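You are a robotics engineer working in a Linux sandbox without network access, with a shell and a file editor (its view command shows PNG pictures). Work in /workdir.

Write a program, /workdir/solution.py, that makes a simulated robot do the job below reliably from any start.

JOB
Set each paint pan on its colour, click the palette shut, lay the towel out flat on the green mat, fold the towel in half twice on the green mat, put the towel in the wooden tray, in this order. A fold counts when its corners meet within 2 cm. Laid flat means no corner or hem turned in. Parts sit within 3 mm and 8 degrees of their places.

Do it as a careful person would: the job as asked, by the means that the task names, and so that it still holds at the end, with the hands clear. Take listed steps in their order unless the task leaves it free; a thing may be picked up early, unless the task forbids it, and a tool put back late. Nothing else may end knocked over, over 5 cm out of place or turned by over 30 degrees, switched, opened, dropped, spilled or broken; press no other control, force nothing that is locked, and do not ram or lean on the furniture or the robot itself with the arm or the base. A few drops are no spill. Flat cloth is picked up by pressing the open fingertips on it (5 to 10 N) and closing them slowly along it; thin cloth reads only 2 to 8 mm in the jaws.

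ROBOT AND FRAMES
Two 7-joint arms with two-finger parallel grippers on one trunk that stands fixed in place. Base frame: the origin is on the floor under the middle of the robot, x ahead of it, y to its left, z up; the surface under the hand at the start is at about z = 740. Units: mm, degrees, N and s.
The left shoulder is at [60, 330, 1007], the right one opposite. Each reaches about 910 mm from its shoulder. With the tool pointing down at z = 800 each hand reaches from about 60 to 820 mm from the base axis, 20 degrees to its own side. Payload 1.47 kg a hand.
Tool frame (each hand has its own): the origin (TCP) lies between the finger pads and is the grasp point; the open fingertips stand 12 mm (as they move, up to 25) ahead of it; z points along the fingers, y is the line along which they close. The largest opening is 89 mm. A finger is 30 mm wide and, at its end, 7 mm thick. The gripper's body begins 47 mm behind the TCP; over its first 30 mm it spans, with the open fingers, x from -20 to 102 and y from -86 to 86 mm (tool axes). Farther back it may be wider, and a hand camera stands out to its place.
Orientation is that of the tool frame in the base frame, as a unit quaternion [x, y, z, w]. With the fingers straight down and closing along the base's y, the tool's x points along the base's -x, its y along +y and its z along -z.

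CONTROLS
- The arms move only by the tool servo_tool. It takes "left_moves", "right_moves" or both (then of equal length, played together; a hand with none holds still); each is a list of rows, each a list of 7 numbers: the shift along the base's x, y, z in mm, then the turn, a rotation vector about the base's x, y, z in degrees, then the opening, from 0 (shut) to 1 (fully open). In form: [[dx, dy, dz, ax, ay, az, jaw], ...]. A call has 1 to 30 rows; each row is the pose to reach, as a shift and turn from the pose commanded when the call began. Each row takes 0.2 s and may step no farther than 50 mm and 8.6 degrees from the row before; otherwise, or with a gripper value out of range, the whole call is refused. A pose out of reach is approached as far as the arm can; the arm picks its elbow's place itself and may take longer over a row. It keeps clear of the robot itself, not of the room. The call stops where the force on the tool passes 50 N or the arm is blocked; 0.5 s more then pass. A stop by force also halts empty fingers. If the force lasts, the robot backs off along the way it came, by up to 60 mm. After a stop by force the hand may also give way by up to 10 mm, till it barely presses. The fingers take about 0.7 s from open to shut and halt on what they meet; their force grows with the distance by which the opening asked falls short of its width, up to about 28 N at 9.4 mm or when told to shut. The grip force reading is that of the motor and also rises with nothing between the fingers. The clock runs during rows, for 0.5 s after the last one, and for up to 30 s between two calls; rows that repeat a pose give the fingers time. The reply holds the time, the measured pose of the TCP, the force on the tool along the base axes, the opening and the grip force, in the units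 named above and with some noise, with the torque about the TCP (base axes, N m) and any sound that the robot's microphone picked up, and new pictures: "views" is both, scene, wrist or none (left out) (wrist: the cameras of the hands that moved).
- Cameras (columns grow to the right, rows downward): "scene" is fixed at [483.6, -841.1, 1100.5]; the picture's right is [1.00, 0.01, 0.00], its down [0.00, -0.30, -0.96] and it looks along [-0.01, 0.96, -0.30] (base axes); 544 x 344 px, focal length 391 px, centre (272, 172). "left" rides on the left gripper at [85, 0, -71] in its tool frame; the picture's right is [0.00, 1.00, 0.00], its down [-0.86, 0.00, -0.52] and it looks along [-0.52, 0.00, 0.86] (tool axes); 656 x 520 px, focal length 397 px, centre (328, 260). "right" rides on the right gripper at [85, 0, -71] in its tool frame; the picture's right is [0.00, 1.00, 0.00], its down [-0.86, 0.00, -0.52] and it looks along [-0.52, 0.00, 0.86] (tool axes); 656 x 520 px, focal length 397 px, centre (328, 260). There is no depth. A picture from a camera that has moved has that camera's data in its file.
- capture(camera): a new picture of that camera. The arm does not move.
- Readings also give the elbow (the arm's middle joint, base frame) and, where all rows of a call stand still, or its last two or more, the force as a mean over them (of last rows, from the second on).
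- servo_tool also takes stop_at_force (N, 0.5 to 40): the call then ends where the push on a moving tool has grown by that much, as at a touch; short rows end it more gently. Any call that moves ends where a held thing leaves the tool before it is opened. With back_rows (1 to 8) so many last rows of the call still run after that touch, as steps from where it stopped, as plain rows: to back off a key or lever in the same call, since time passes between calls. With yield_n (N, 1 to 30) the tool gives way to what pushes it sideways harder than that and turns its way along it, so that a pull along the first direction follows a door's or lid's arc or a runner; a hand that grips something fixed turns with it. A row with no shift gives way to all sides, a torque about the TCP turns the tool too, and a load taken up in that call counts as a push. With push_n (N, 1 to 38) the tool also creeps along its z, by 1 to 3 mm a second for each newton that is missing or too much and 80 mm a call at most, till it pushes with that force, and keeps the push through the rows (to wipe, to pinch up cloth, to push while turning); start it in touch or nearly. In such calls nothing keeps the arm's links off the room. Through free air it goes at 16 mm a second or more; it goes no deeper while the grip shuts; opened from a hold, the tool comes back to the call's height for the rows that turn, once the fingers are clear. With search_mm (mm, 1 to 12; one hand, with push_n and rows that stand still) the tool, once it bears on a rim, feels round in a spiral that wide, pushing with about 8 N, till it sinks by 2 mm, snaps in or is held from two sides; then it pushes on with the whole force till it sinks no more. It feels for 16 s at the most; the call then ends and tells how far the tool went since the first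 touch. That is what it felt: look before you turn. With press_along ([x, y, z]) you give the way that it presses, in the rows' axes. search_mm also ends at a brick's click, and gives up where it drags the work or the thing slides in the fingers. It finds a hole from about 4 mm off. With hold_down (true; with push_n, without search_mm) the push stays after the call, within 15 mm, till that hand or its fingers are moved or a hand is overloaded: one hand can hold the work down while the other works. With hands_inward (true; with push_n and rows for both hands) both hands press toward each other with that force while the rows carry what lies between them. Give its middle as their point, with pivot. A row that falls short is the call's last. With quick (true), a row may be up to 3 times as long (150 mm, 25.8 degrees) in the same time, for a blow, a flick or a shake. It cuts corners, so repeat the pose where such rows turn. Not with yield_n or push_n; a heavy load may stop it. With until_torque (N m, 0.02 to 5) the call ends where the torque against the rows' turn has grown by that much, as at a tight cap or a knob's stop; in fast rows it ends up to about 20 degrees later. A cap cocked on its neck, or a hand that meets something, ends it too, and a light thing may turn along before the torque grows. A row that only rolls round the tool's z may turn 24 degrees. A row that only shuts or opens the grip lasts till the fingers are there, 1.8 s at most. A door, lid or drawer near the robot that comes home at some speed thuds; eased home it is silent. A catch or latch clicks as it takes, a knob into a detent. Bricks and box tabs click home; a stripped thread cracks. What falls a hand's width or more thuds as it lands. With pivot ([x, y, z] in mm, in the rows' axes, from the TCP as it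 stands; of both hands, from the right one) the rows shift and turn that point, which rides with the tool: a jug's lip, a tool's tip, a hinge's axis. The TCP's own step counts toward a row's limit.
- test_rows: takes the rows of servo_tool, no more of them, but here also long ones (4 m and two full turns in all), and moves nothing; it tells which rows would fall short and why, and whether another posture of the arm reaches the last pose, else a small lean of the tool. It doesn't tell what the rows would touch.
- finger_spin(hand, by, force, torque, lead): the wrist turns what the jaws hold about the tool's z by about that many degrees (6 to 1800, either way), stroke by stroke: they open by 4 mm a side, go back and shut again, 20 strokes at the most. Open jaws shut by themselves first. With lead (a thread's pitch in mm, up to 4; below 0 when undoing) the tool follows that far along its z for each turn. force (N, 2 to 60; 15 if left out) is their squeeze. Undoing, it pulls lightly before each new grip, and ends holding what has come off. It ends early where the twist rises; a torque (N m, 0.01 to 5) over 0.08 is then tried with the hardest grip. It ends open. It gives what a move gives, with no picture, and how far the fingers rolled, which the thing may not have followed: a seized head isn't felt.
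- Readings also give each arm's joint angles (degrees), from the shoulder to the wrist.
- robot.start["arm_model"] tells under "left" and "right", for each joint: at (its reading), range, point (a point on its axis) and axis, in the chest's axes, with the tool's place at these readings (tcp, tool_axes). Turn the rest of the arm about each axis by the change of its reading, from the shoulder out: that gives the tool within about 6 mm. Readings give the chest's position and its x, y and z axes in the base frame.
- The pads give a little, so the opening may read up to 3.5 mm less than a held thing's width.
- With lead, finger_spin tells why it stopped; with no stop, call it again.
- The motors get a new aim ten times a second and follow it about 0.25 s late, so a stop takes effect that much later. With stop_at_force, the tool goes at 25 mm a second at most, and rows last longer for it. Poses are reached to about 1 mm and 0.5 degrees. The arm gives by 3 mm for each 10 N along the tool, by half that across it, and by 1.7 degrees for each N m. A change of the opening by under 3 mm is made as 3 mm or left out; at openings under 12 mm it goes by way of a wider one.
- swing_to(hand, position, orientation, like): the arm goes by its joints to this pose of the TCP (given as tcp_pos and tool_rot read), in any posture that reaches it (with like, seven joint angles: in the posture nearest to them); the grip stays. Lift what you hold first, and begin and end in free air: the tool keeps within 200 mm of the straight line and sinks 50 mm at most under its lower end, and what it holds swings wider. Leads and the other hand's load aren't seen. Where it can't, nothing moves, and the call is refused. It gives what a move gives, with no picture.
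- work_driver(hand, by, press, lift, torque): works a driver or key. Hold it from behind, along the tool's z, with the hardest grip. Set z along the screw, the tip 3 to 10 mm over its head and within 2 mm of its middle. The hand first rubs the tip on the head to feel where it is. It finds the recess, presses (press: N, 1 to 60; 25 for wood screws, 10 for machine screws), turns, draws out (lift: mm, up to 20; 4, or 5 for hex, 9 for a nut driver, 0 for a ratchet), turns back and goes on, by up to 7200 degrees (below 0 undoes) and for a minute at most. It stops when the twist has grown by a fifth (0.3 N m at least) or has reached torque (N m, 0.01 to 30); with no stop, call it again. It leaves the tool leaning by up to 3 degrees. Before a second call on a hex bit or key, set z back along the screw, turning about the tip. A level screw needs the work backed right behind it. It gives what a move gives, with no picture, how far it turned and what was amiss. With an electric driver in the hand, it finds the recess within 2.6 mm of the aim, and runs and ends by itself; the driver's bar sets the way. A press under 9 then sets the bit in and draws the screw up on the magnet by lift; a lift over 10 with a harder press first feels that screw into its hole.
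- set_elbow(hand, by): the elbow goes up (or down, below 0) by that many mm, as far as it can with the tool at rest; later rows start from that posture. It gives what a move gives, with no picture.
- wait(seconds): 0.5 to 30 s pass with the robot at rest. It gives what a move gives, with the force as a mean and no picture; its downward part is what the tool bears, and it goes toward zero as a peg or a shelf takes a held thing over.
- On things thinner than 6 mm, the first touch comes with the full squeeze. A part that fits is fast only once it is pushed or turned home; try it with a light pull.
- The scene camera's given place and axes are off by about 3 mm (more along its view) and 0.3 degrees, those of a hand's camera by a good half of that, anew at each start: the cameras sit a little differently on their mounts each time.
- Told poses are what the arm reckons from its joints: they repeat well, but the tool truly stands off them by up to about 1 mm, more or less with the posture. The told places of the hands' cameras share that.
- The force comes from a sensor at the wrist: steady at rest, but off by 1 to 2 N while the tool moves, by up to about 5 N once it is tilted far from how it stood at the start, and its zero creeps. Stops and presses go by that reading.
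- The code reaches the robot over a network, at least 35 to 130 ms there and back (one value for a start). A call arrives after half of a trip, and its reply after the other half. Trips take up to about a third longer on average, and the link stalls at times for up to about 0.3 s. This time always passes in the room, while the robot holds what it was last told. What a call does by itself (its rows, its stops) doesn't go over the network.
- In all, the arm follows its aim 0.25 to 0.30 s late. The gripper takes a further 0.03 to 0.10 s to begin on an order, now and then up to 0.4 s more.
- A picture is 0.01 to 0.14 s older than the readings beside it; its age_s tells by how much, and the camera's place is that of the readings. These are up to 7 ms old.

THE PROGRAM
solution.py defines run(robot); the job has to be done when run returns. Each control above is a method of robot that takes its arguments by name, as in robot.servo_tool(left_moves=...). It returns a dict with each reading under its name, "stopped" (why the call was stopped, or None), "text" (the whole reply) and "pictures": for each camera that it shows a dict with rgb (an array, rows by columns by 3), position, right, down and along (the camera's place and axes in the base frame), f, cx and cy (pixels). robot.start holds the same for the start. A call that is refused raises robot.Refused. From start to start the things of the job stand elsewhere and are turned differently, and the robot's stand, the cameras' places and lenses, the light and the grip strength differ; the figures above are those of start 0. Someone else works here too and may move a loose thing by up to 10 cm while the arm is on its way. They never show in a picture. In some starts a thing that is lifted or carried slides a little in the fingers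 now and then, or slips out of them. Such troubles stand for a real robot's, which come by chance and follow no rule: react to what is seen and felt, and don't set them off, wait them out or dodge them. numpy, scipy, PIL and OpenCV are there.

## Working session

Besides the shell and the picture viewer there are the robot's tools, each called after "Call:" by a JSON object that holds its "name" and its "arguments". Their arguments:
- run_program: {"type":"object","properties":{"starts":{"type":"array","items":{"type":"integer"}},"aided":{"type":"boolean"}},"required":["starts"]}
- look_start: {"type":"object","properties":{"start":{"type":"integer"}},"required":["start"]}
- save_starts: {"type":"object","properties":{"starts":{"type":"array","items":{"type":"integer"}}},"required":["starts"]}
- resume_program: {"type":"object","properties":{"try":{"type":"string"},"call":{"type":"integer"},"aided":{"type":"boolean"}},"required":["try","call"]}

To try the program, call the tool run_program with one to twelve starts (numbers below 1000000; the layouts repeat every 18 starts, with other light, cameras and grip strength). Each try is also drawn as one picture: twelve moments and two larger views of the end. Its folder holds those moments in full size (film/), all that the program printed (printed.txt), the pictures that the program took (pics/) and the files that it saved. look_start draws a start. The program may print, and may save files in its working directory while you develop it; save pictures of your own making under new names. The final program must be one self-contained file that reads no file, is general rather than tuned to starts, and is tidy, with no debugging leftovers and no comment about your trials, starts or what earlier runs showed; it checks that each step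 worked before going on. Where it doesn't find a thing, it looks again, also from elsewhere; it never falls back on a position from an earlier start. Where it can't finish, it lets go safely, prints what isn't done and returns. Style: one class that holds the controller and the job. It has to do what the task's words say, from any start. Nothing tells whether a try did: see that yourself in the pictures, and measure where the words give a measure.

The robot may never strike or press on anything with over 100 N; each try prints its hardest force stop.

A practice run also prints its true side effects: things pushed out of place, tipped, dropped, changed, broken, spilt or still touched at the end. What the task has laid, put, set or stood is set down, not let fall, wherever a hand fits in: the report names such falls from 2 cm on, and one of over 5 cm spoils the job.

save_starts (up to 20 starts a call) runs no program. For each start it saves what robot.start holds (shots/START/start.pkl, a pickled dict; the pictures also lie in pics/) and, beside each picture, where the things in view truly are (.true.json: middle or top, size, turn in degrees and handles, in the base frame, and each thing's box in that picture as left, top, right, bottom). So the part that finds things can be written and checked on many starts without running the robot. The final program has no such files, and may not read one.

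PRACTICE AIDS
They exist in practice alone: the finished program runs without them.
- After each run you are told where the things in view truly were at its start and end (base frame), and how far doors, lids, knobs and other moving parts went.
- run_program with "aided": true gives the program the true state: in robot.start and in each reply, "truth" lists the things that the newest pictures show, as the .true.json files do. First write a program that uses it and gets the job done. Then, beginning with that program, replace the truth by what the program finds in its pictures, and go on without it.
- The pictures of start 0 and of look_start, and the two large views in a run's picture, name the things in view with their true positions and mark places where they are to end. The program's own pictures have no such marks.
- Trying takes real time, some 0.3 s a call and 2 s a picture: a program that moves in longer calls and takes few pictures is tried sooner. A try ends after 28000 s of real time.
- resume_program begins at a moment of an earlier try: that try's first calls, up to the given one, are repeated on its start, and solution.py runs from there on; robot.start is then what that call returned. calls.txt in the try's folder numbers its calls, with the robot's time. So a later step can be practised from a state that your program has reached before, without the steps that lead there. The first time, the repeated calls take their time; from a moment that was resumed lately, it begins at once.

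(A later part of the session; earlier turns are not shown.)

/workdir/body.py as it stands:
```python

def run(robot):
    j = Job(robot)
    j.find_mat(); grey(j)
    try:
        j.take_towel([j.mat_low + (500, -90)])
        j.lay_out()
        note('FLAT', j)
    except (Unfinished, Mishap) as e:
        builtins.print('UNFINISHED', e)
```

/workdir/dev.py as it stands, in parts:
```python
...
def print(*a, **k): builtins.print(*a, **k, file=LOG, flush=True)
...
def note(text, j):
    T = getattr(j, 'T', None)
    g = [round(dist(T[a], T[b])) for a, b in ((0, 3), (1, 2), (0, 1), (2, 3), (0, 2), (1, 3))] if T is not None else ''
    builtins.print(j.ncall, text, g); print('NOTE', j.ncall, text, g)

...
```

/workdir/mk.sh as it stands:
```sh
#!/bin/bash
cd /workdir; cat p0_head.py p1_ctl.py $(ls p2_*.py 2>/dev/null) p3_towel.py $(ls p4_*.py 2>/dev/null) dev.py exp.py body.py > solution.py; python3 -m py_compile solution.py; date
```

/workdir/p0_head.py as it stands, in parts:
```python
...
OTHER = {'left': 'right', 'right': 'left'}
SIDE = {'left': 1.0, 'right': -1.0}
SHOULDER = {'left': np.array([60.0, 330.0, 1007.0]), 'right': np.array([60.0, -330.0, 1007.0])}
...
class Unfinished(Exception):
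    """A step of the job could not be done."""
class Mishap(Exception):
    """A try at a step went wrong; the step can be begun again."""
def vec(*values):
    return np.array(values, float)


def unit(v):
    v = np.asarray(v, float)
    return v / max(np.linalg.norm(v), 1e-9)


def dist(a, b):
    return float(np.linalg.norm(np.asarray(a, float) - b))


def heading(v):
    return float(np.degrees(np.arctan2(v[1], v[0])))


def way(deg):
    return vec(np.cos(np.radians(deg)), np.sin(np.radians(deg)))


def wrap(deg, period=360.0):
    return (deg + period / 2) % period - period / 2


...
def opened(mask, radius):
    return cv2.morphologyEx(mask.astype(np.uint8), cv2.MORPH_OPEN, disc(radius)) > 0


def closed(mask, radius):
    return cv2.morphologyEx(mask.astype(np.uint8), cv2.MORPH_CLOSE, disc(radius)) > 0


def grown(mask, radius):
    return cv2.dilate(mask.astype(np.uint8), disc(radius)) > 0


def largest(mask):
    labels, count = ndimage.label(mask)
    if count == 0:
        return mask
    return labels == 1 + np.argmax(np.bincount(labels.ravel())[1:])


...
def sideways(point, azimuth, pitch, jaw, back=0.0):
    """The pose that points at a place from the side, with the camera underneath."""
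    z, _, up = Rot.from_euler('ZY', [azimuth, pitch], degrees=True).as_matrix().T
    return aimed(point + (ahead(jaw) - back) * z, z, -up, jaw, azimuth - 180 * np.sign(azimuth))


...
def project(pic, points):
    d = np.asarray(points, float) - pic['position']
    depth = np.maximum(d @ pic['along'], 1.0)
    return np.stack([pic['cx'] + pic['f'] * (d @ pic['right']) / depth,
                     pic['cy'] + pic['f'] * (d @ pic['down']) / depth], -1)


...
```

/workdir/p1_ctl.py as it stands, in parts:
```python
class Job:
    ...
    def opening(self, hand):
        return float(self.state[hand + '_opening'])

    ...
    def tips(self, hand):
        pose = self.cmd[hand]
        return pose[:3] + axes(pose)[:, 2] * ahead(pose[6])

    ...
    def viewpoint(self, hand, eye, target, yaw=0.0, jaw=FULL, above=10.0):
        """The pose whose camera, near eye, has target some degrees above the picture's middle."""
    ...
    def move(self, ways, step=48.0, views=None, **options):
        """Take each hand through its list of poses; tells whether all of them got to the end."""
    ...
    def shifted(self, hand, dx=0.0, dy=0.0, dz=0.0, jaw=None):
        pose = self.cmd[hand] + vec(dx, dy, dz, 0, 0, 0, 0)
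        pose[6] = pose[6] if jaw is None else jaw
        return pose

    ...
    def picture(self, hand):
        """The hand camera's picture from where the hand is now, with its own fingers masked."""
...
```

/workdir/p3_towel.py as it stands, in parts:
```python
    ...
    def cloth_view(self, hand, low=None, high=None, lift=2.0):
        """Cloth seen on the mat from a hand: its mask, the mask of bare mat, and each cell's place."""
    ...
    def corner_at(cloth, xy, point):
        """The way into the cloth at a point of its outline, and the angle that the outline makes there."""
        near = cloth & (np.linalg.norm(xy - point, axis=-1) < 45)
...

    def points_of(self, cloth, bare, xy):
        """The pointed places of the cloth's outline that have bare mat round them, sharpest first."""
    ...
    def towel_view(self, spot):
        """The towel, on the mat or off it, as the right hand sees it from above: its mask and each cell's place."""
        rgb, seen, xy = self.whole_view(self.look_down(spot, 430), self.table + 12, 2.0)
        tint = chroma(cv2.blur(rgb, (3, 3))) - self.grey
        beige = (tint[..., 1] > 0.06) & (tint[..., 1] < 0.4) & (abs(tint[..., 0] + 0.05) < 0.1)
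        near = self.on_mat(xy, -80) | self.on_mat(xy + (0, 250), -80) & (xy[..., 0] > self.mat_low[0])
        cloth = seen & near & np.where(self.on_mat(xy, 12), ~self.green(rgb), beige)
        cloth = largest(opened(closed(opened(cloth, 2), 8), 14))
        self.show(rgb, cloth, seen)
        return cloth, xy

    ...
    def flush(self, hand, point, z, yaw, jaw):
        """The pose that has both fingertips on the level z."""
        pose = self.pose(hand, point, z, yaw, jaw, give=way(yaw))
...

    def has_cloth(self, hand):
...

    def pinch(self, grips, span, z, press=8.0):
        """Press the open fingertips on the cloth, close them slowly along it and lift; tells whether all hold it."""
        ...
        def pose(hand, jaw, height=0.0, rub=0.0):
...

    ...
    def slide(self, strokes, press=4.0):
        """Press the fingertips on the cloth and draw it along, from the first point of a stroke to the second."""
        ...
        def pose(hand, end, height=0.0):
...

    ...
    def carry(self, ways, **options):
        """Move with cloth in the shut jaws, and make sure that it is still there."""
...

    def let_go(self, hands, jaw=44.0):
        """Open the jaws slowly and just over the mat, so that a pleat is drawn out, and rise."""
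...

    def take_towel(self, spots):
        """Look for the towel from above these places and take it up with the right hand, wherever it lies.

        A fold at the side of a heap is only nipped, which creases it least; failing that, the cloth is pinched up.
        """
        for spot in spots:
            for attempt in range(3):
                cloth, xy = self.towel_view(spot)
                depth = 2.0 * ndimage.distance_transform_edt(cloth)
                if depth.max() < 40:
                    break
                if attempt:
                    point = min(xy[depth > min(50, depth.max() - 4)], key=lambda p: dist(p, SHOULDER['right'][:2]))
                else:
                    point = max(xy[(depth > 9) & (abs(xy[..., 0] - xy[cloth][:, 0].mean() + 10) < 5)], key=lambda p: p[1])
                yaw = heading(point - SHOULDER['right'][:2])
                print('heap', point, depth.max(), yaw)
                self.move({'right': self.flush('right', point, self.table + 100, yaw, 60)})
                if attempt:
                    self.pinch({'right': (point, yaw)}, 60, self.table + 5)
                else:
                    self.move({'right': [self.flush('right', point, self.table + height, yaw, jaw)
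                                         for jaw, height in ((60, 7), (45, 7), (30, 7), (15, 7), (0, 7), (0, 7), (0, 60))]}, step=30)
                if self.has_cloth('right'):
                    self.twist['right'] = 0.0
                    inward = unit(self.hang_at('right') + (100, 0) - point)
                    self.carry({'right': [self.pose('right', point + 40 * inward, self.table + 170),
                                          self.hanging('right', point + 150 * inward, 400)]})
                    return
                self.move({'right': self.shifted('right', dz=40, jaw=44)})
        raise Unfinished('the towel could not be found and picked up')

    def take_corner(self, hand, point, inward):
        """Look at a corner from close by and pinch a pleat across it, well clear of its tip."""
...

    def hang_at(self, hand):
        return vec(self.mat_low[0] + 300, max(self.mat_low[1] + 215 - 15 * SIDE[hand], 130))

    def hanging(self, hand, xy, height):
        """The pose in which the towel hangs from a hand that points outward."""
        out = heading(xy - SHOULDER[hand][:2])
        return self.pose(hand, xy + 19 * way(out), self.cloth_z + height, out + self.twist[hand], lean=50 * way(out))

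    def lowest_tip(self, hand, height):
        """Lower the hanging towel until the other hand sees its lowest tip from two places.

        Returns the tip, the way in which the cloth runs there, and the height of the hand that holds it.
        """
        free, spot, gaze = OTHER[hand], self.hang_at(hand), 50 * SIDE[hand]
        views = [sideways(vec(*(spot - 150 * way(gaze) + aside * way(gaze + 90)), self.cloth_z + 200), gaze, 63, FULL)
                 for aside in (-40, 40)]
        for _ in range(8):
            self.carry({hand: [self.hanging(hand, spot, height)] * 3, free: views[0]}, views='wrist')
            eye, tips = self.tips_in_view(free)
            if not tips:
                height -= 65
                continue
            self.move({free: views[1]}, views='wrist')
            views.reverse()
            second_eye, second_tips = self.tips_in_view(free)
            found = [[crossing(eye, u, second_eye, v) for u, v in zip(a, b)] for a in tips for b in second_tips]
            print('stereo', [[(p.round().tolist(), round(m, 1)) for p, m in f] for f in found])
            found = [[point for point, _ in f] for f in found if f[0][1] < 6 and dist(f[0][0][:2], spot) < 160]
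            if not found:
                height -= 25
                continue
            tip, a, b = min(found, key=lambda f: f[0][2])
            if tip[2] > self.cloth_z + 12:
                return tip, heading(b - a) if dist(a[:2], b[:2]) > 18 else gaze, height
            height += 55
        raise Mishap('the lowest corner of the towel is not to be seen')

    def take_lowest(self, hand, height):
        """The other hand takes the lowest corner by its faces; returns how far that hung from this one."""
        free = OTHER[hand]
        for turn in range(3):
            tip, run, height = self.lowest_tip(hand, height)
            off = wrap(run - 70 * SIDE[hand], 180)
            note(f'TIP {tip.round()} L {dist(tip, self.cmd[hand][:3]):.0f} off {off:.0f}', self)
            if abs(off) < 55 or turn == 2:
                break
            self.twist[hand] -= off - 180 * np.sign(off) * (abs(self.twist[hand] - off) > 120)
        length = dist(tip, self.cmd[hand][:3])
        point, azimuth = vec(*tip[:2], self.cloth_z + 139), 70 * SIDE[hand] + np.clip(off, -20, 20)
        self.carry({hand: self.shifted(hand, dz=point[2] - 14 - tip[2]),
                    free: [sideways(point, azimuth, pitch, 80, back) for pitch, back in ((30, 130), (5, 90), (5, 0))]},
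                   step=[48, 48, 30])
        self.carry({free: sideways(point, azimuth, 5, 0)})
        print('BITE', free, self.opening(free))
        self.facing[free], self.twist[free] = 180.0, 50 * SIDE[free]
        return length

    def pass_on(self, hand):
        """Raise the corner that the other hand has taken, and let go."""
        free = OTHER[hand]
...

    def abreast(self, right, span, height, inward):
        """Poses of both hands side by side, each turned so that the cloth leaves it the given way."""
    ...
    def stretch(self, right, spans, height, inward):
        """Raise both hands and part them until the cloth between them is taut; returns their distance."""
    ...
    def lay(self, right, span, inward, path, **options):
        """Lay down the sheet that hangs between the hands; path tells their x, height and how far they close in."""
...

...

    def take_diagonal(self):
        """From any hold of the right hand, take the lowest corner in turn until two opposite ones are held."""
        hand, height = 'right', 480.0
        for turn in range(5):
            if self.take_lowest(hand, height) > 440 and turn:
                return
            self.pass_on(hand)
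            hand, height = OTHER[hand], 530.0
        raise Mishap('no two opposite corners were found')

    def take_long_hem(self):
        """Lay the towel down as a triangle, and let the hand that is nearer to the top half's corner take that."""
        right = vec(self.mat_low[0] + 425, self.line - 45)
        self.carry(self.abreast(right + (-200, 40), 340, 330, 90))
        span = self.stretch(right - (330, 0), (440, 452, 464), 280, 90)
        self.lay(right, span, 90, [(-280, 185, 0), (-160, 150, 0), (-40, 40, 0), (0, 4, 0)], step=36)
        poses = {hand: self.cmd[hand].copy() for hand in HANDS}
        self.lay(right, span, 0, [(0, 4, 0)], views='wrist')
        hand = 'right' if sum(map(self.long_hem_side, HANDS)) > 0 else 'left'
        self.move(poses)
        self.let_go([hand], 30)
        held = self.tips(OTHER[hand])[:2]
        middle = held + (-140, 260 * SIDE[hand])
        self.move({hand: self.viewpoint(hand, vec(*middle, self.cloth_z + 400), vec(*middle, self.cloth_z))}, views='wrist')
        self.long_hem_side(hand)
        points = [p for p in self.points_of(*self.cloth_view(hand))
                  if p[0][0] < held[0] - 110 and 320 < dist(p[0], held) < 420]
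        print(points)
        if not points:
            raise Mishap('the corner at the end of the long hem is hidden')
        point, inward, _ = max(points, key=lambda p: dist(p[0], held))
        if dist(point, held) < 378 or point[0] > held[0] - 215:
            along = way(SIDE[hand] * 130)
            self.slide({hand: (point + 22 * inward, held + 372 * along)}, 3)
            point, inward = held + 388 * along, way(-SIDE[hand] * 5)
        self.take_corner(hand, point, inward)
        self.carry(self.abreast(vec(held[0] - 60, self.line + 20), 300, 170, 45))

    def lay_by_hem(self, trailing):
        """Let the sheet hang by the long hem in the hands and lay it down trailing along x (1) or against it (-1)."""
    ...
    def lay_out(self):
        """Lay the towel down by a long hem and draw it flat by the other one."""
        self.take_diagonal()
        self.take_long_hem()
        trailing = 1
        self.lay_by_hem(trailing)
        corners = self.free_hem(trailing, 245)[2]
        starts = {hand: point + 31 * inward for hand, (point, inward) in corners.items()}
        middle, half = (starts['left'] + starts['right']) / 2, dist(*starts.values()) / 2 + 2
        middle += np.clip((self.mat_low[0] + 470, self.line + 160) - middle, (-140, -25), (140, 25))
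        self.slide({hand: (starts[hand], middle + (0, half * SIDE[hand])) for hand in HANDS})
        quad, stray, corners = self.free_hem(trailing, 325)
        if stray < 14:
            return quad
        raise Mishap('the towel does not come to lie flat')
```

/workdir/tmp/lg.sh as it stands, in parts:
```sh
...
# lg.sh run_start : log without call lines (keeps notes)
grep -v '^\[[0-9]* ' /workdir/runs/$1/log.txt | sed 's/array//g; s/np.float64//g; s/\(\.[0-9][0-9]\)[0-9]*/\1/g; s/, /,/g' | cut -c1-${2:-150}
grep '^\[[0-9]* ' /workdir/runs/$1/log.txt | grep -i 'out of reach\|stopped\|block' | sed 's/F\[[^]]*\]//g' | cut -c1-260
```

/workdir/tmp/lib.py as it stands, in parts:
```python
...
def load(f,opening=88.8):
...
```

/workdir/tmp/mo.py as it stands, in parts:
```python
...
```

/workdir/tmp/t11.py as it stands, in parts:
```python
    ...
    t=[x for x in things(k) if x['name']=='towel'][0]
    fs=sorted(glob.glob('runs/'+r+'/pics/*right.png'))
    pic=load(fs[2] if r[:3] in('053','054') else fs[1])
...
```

View /workdir/tmp/m.png

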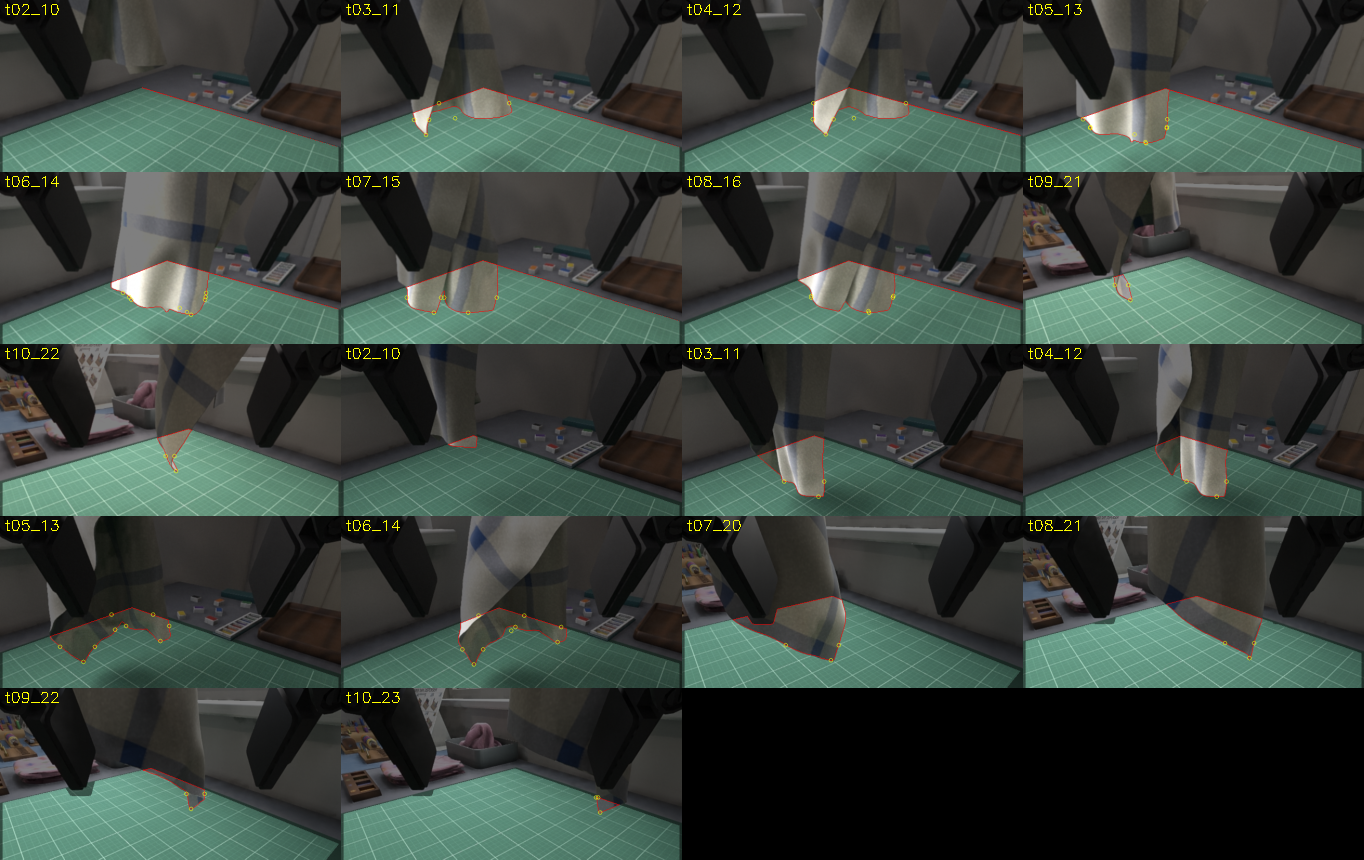

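```bash
cd /workdir && cat tmp/lib.py; ls runs/061_start0/pics | head; cat > tmp/heap.py <<'E'
import sys; sys.path.insert(0,'tmp')
from lib import *
import glob, re
out=[]
for s in (0,1,8,17):
    d=f'runs/061_start{s}'
    fs=sorted(glob.glob(d+'/pics/*right.png'))
    log=open(d+'/log.txt').read()
    T=np.array(eval(re.search(r'TOWEL (\[\[.*?\]\])',log).group(1)),float)
    hp=np.array(re.search(r'heap \[(.*?)\]',log).group(1).split(),float)
    f=fs[2] if len(fs)>2 else fs[-1]
    print(fs[:4])
    pic=load(f)
    u,v=project(pic,T.mean(0)).astype(int)
    im=cv2.resize(pic['rgb'][v-110:v+110,u-130:u+130,::-1],None,fx=2.6,fy=2.6,interpolation=cv2.INTER_CUBIC)
    for k,p in enumerate([*T,[*hp,747]]):
        q=((project(pic,p)-(u-130,v-110))*2.6).astype(int)
        cv2.circle(im,tuple(map(int,q)),4,(0,0,255),1); cv2.putText(im,str(k),tuple(map(int,q+6)),0,0.5,(0,0,255))
    out.append(im)
cv2.imwrite('tmp/m.png',np.vstack([np.hstack(out[:2]),np.hstack(out[2:])]))
E
python3 tmp/heap.py
```

```text
import json,cv2,sys,numpy as np
sys.path.insert(0,'/workdir')
from solution import *
def load(f,opening=88.8):
    d=json.load(open(f.replace('.png','.json')))
    pic={k:(np.array(v,float) if isinstance(v,list) else v) for k,v in d.items()}
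    pic['rgb']=cv2.imread(f)[:,:,::-1].copy()
    pic['clear']=Job.finger_mask(pic,opening) if 'scene' not in f else np.ones(pic['rgb'].shape[:2],bool)
    return pic
000_left.json
000_left.png
000_right.json
000_right.png
000_scene.json
000_scene.png
002_left.json
002_left.png
007_right.json
007_right.png
['runs/061_start0/pics/000_right.png', 'runs/061_start0/pics/007_right.png', 'runs/061_start0/pics/008_right.png', 'runs/061_start0/pics/013_right.png']
['runs/061_start1/pics/000_right.png', 'runs/061_start1/pics/007_right.png', 'runs/061_start1/pics/008_right.png', 'runs/061_start1/pics/013_right.png']
['runs/061_start8/pics/000_right.png', 'runs/061_start8/pics/007_right.png', 'runs/061_start8/pics/008_right.png', 'runs/061_start8/pics/013_right.png']
['runs/061_start17/pics/000_right.png', 'runs/061_start17/pics/007_right.png', 'runs/061_start17/pics/008_right.png', 'runs/061_start17/pics/013_right.png']
```

View /workdir/tmp/m.png

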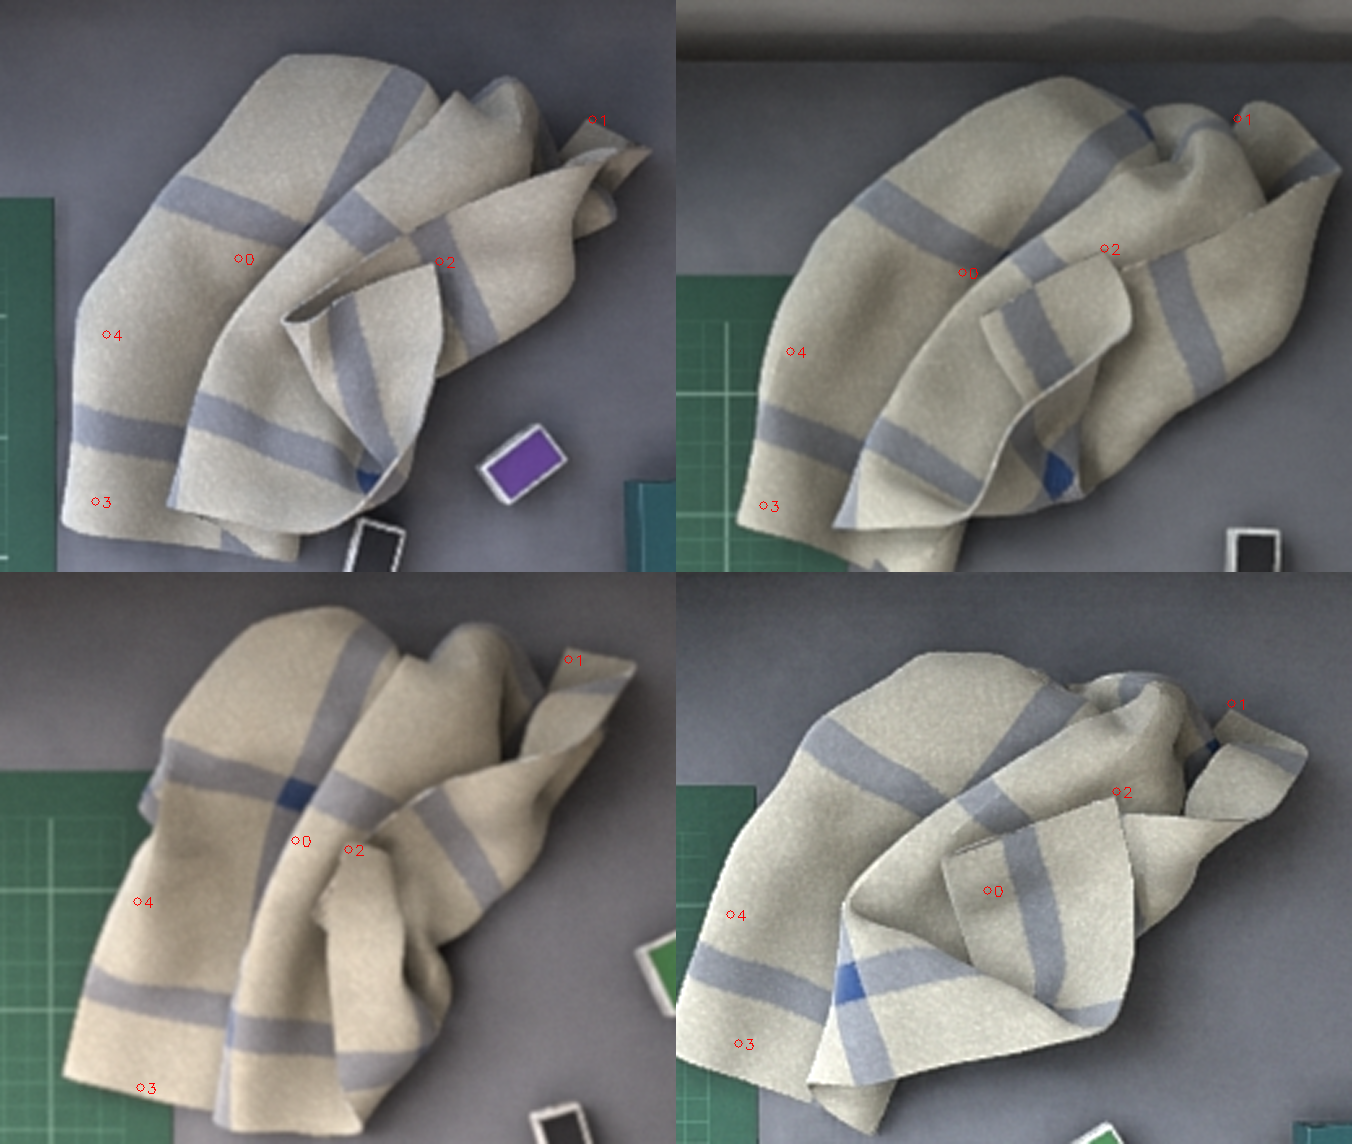

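```bash
cd /workdir && ls runs/061_start1/v* runs/061_start8/v*; grep -o '^\[[0-9]* \|q\[[-0-9,]*\]' runs/061_start8/log.txt | tr '\n' ' '; echo; ls runs/061_start1/pics/*.png | tail -n 14; python3 tmp/mo.py tmp/m.png 4 0.52 $(ls runs/061_start1/pics/*.png | tail -n 6) $(ls runs/061_start8/pics/*.png | tail -n 2)
```

```text
runs/061_start1/v01_6.png
runs/061_start1/v11_34.png
runs/061_start1/v12_37.png
runs/061_start1/v13_50.png
runs/061_start1/v14_53.png
runs/061_start8/v01_6.png
runs/061_start8/v11_32.png
[1  q[-11,-44,17,-14] [2  q[-15,-49,15,-4] [3  q[-23,-15,-2,-25] [4  q[31,-24,-19,8] [5  q[27,-24,-15,24] [6  q[29,2,-19,13] [7  q[20,55,-8,-2] [8  q[19,59,-7,-2] [9  q[35,10,-7,-2] [10  q[-23,-51,32,103] q[44,-1,2,0] [11  q[-23,-51,32,103] q[44,-1,2,0] [12  q[-32,-33,30,94] [13  q[-23,-51,32,102] q[41,-1,5,73] [14  q[-32,-33,30,94] [15  q[-23,-51,31,103] q[42,-1,4,3] [16  q[-33,-33,31,94] [17  q[-15,10,14,10] q[42,-1,4,4] [18  q[-15,10,14,10] [19  q[-26,-46,30,16] q[41,-7,-3,6] [20  q[49,-27,-20,-11] [21  q[-27,-38,32,23] q[11,-10,29,152] [22  q[15,-13,35,168] [23  q[-27,-36,32,24] q[168,-94,-108,98] [24  q[168,-94,-108,98] [25  q[-43,-33,30,57] q[174,-47,-85,9] [26  q[-47,-50,17,52] q[175,-36,-88,-1] [27  q[-48,-49,16,51] q[175,-36,-88,0] [28  q[-50,-32,30,57] q[175,-53,-90,2] [29  q[-53,-26,34,66] q[175,-61,-86,7] [30  q[-50,-32,30,57] q[175,-53,-89,2] [31  q[-49,-35,26,57] [32  q[0,-102,18,7] 
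runs/061_start1/pics/028_left.png
runs/061_start1/pics/028_right.png
runs/061_start1/pics/029_right.png
runs/061_start1/pics/030_left.png
runs/061_start1/pics/030_right.png
runs/061_start1/pics/032_right.png
runs/061_start1/pics/043_left.png
runs/061_start1/pics/043_right.png
runs/061_start1/pics/047_right.png
runs/061_start1/pics/052_right.png
runs/061_start1/pics/068_left.png
runs/061_start1/pics/068_right.png
runs/061_start1/pics/072_left.png
runs/061_start1/pics/072_right.png
```

View /workdir/tmp/m.png

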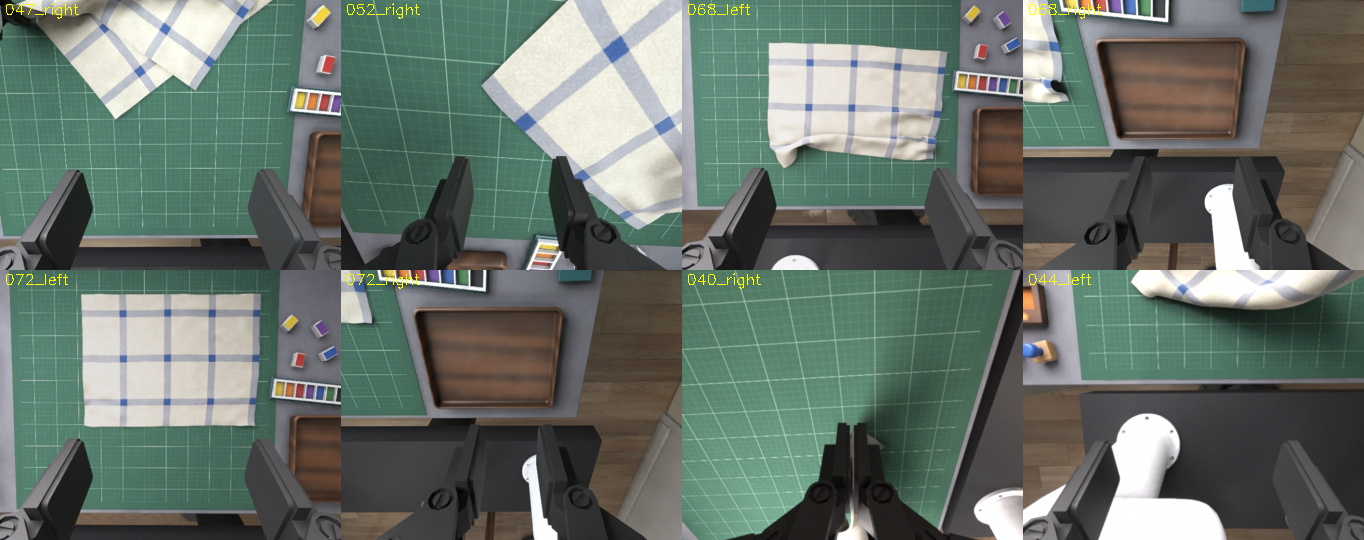

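```bash
cd /workdir && grep '^\[\(2[4-9]\|3[0-9]\|4[0-9]\) ' runs/061_start1/log.txt | sed 's/F\[[^]]*\]//g; s/servo//; s/real [0-9]*//' | cut -c1-190; python3 tmp/mo.py tmp/m.png 3 0.7 runs/061_start1/v11_34.png runs/061_start1/pics/043_left.png runs/061_start1/pics/043_right.png runs/061_start1/film/*0[6-8]*.png
```

```text
[24  t=71.3 +4.2 ] l 544.4 161.6 1303.2 90.5 47.2 -16.3 1.2  g28 q[-49,-36,43,79] r 563.4 86 880.8 -129.8 54.5 65.1 80  g0 q[17,29,18,0]
[25  t=72.7 +1.4 ] r 563.4 86 880.9 -129.8 54.5 65.1 1.9  g28 q[17,29,18,0]
[26  t=76.8 +4.1 ] l 469.2 372.2 1096.5 90.2 0 0 1.2  g28 q[-59,-19,44,72] r 468.3 31.7 1096.8 -89.8 0.2 -0.1 1.6  g28 q[50,14,-11,129]
[27  t=78.7 +1.9 ] l 338.8 431.9 1046.6 90.2 0.2 0 1.2  g28 q[-57,-41,26,51] r 338.5 -8.3 1046.6 -90 0.1 -0.1 1.6  g28 q[55,-10,-5,140]
[28  t=79.9 +1.2 ] l 338.6 443.3 1046.4 90.2 0.2 0 1.2  g28 q[-57,-40,25,50] r 338.7 -8.3 1046.7 -90 0.1 -0.1 1.6  g28 q[55,-10,-5,140]
[29  t=81.1 +1.2 ] l 338.2 455.8 1046 90.2 0.2 0 1.2  g28 q[-58,-38,24,49] r 338.7 -8.2 1046.7 -90 0.1 -0.1 1.6  g28 q[55,-10,-5,140]
[30  t=85.2 +4.1 ] l 668.4 456.6 771.3 90.2 0.2 0 1.2  g28 q[-37,48,33,96] r 668.2 -8.5 770.2 -90 0.1 -0.1 1.9  g28 q[34,58,-12,112]
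[31  t=88.8 +3.6 ] l 668.9 455.9 770 176.8 0.1 -0 1.2  g28 q[-23,44,15,173] r 668.5 -8.4 770.3 -136.9 0.1 0 1.6  g28 q[39,59,-20,156]
[32  t=91.8 +3.0 ] l 668.8 456.1 769.6 90.2 -0.1 0.1 1.2  g28 q[-34,47,29,94] r 668.4 -8.8 770.1 -90 -0.3 -0.2 1.6  g28 q[34,58,-12,112]
[33  t=94.3 +2.5 ] r 668 -8.4 840.6 -90.1 0 0 29.4  g0 q[34,53,-12,113]
[34  t=97.5 +3.2 ] r 474.7 195.4 1045.3 -0.1 21.2 -0 88.7  g0 q[58,30,-1,61]
[35  t=100.5 +3.0 ] r 564.8 152.2 768.9 -8.1 0 0.1 12.7  g0 q[42,61,2,52]
[36  t=103.8 +3.3 ] r 429.1 170.8 812.2 -8.1 -0.1 0.1 12.7  g0 q[50,39,3,63]
[37  t=107.0 +3.2 ] r 449.3 161.4 856.1 94.9 0.1 0.3 46.5  g0 q[34,38,22,-34]
[38  t=109.3 +2.3 ] r 464 185.9 767.1 91.7 0.2 0 46.5  g0 q[38,51,19,-29]
[39  t=111.5 +2.2 ] r 463.5 187.1 768.1 91.7 0.1 0.1 2.8  g7 q[38,51,19,-29]
[40  t=112.4 +0.9 ] r 462.5 183.7 791.6 91.6 -0.1 -0.2 2.5  g5 q[38,49,20,-30]
[41  t=115.0 +2.6 ] l 609.1 356.7 936.1 134.7 0 0.1 1.2  g28 q[-30,19,31,139] r 609.1 57.7 936.6 135 0.1 0.3 2.5  g6 q[20,47,27,-91]
[42  t=117.6 +2.6 ] l 701.9 326.6 1086.1 134.8 4.8 0.1 1.2  g28 q[-14,37,30,142] r 695.9 32.3 1084.2 135 19 10.9 2.5  g6 q[16,42,27,-97]
[43  t=118.9 +1.3 ] l 701.6 339.1 1085.9 134.8 4.8 0.1 1.2  g28 q[-15,37,30,141] r 695.9 32.1 1084.2 135 19 10.9 2.5  g5 q[16,42,27,-97]
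[44  t=120.1 +1.2 ] l 701.7 350.8 1086.3 134.8 4.8 0.1 1.2  g28 q[-16,37,29,140] r 695.9 32.3 1084.2 135 19 10.9 2.5  g6 q[16,42,27,-97]
[45  t=121.4 +1.3 ] l 701.5 362.2 1086.3 134.8 4.8 0.1 1.2  g28 q[-17,37,29,139] r 695.9 32.2 1084.2 135 19 10.9 2.5  g6 q[16,42,27,-97]
[46  t=122.6 +1.2 ] l 701.5 375 1085.7 134.8 4.8 0.1 1.2  g28 q[-18,38,29,137] r 695.9 32.2 1084.2 135 19 10.9 2.5  g6 q[16,42,27,-97]
[47  t=123.8 +1.2 ] l 701.5 386.1 1086 134.8 4.8 0.1 1.2  g28 q[-18,38,28,136] r 695.8 33.3 1084.2 135 19 11 2.5  g6 q[16,42,27,-97]
[48  t=128.0 +4.2 ] l 384 375.1 767.3 135 -0.1 0 1.2  g28 q[-39,-1,32,126] r 384.5 43.5 769.8 134.8 0.2 0.2 2.8  g6 q[19,26,29,-70]
[49  t=131.7 +3.7 ] l 383.4 375.6 835.7 134.9 0.2 0.2 47.7  g0 q[-35,-16,29,117] r 383.5 43.1 835.8 135.2 0.2 0.2 48.4  g0 q[15,17,35,-75]
```

View /workdir/tmp/m.png

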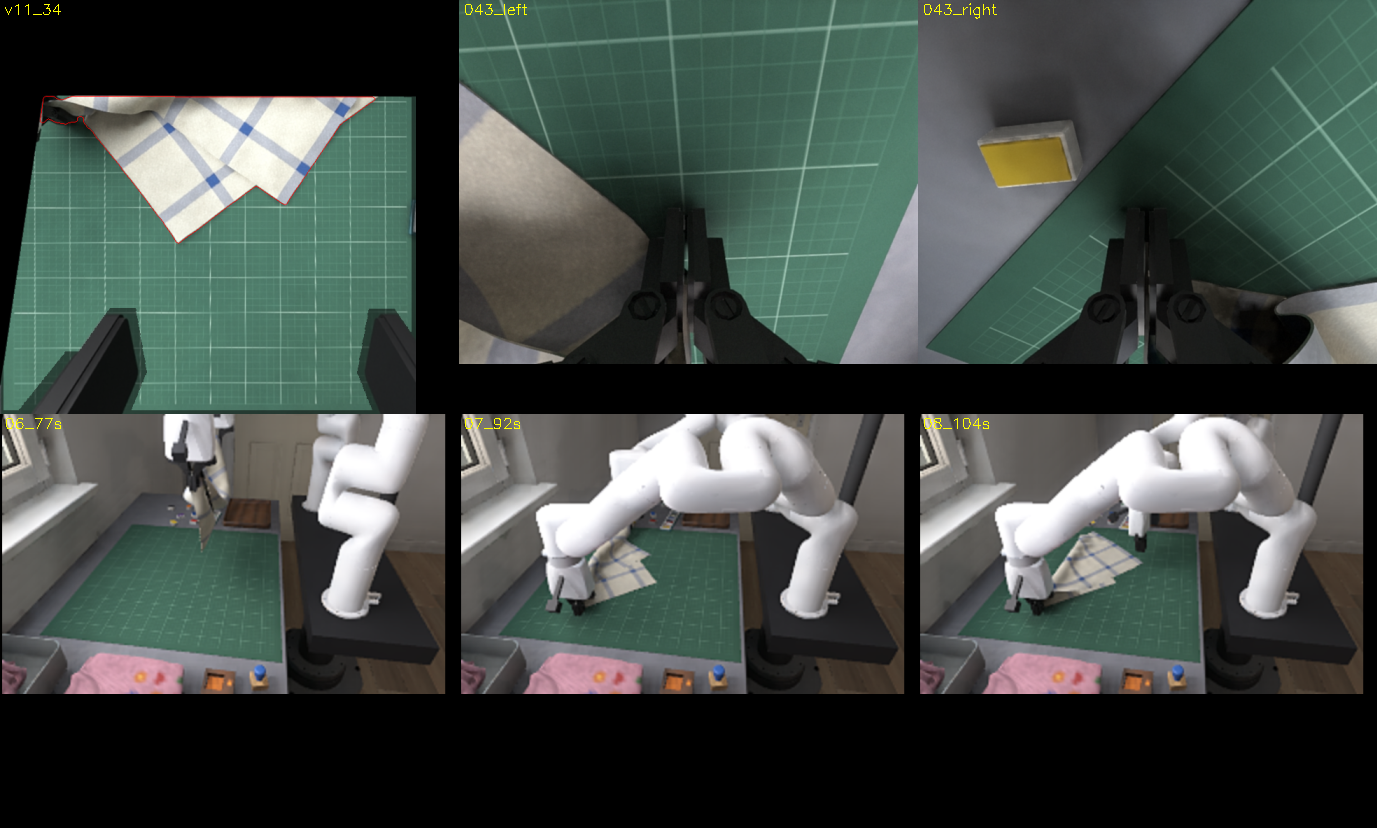

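```bash
cd /workdir && cp p3_towel.py tmp/p3_v3.py && python3 - <<'E'
import re
s=open('p3_towel.py').read()
def sub(a,b):
    global s
    assert s.count(a)==1,(s.count(a),a)
    s=s.replace(a,b)
def repl(name,new):
    global s
    m=re.search(r'    def '+name+r'\(.*?(?=\n    def |\n    @static|\n    # ---|\Z)',s,re.S)
    s=s[:m.start()]+new.strip('\n')+'\n'+s[m.end():]
sub("""        cloth = largest(opened(closed(opened(cloth, 2), 8), 14))
""","""        cloth = closed(opened(cloth, 2), 8)
        cloth &= grown(largest(opened(cloth, 14)), 8)
""")
repl('take_towel','''
    def take_towel(self, spots):
        """Look for the towel from above these places and take it up with the right hand, wherever it lies.

        The end of a heap's outermost fold is only nipped, which creases it least; failing that, the cloth is pinched up.
        """
        for spot in spots:
            for attempt in range(4):
                cloth, xy = self.towel_view(spot)
                if cloth.sum() < 2000:
                    break
                tip = max(xy[cloth], key=lambda p: p @ way(140))
                inward = self.corner_at(cloth, xy, tip)[0]
                yaw = np.clip(heading(inward) + 45, -20, 40)
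                point = tip + (10 * way(yaw) - 4 * way(yaw + 90) if attempt < 2 else 45 * inward)
                print('heap', point, tip, yaw)
                self.move({'right': self.flush('right', point, self.table + 100, yaw, 46)})
                if attempt < 2:
                    low = 7 - 3 * attempt
                    self.move({'right': [self.flush('right', point, self.table + height, yaw, jaw) for jaw, height in
                                         ((46, low), (30, low), (15, low), (0, low), (0, low), (0, 60))]}, step=30)
                else:
                    self.pinch({'right': (point, yaw)}, 60, self.table + 5)
                print('NIP', self.opening('right'))
                if self.has_cloth('right'):
                    self.facing['right'], self.twist['right'] = 0.0, 0.0
                    inward = unit(self.hang_at('right') + (100, 0) - point)
                    self.carry({'right': [self.pose('right', point + 40 * inward, self.table + 170),
                                          self.hanging('right', point + 150 * inward, 400)]})
                    return
                self.move({'right': self.shifted('right', dz=40, jaw=44)})
        raise Unfinished('the towel could not be found and picked up')
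''')
repl('hang_at','''
    def hang_at(self, hand):
        return vec(self.mat_low[0] + 280, max(self.mat_low[1] + 200 - 10 * SIDE[hand], 130))
''')
repl('hanging','''
    def hanging(self, hand, xy, height):
        """The pose in which the towel hangs from a hand that points outward, far enough to reach up from there."""
        out = heading(xy - SHOULDER[hand][:2])
        point, yaw = xy + 19 * way(out), out + self.twist[hand]
        lean = self.pose(hand, self.hang_at(hand) + 19 * way(out), self.cloth_z + 600, yaw, lean=50 * way(out))[4:6]
        return self.pose(hand, point, self.cloth_z + height, yaw, lean=lean)

    def aslant(self, hand):
        """The way in which a hand points at the towel that hangs from the other one, with its wrist clear of its stops."""
        return heading(self.hang_at(OTHER[hand]) - SHOULDER[hand][:2]) - 42 * SIDE[hand]
''')
sub("free, spot, gaze = OTHER[hand], self.hang_at(hand), 50 * SIDE[hand]","free, spot, gaze = OTHER[hand], self.hang_at(hand), self.aslant(OTHER[hand])")
sub("print('stereo', [[(p.round().tolist(), round(m, 1)) for p, m in f] for f in found])","print('stereo', [[(p.round().tolist(), round(m, 1)) for p, m in f] for f in found if f[0][1] < 6])")
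repl('take_lowest','''
    def take_lowest(self, hand, height):
        """The other hand takes the lowest corner by its faces; returns how far that hung from this one."""
        free = OTHER[hand]
        for attempt in range(6):
            tip, run, height = self.lowest_tip(hand, height)
            off, length = wrap(run - self.aslant(free), 180), dist(tip, self.cmd[hand][:3])
            note(f'TIP {tip.round()} L {length:.0f} off {off:.0f}', self)
            if abs(off) < 55 or attempt % 3 == 2:
                point, azimuth = vec(*tip[:2], self.cloth_z + 139), self.aslant(free) + np.clip(off, -15, 15)
                path = [sideways(point, azimuth, pitch, 80, back) for pitch, back in ((30, 130), (5, 90), (5, 0))]
                self.carry({hand: self.shifted(hand, dz=point[2] - 14 - tip[2]), free: path}, step=[48, 48, 30])
                self.move({free: sideways(point, azimuth, 5, 0)})
                note(f'BITE {free} {self.opening(free)}', self)
                if self.has_cloth(free) and (self.opening(free) < 4.5 or attempt > 2):
                    self.facing[free], self.twist[free] = 180.0, 50 * SIDE[free]
                    return length
                self.move({free: path[::-1]})
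                off = 60.0
            self.twist[hand] -= off - 180 * np.sign(off) * (abs(self.twist[hand] - off) > 120)
        raise Mishap('the lowest corner of the towel cannot be taken')
''')
repl('take_diagonal','''
    def lay_triangle(self, hand):
        """Lay the towel, held by opposite corners, down doubled, and let this hand go."""
        right = vec(self.mat_low[0] + 425, self.line - 45)
        self.carry(self.abreast(right + (-200, 40), 340, 330, 90))
        span = self.stretch(right - (330, 0), (416, 428, 440, 452, 464), 280, 90)
        self.lay(right, span, 90, [(-280, 185, 0), (-160, 150, 0), (-40, 40, 0), (0, 4, 0)], step=36)
        self.let_go([hand], 30)

    def long_hem_end(self, hand):
        """The corner at the other end of the held corner's long hem and the way in from it, if it lies on top."""
        held = self.tips(OTHER[hand])[:2]
        middle = held + (-90, 270 * SIDE[hand])
        self.move({hand: self.viewpoint(hand, vec(*middle, self.cloth_z + 400), vec(*middle, self.cloth_z))}, views='wrist')
        points = self.points_of(*self.cloth_view(hand))
        note(f'TRI held {held.round()} {[(p[0].round().tolist(), round(heading(p[1])), round(p[2]), round(dist(p[0], held))) for p in points]}', self)
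        pickle.dump((self.picture(hand), held, hand, self.mat, self.T), open(f'tri_{self.ncall}.pkl', 'wb'))
        return None
''')
repl('take_long_hem','''
    def take_long_hem(self):
        """From any hold of the right hand, take the lowest corner in turn until two opposite ones are held.

        The towel is then laid down as a triangle, and the older hold is given up for the top half's corner.
        """
        hand, height = 'right', 500.0
        for _ in range(3):
            if self.take_lowest(hand, height) < 415:
                self.pass_on(hand)
            else:
                self.lay_triangle(hand)
                corner = self.long_hem_end(hand)
                if corner:
                    break
                holder = OTHER[hand]
                self.carry({hand: self.pose(hand, self.hang_at(holder) + (-60, 260 * SIDE[hand]), self.cloth_z + 300, 90 * SIDE[hand]),
                            holder: self.pose(holder, self.tips(holder)[:2] + (-60, 60 * SIDE[hand]), self.cloth_z + 200)})
            hand, height = OTHER[hand], 520.0
        else:
            raise Mishap('no long hem was found')
        (point, inward), held = corner, self.tips(OTHER[hand])[:2]
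        if dist(point, held) < 378 or point[0] > held[0] - 215:
            along = way(SIDE[hand] * 130)
            self.slide({hand: (point + 22 * inward, held + 372 * along)}, 3)
            point, inward = held + 388 * along, way(-SIDE[hand] * 5)
        self.take_corner(hand, point, inward)
        self.carry(self.abreast(vec(held[0] - 60, self.line + 20), 300, 170, 45))
''')
sub("        self.take_diagonal()\n","")
open('p3_towel.py','w').write(s)
E
./mk.sh
```

```text
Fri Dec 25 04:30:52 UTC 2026
```

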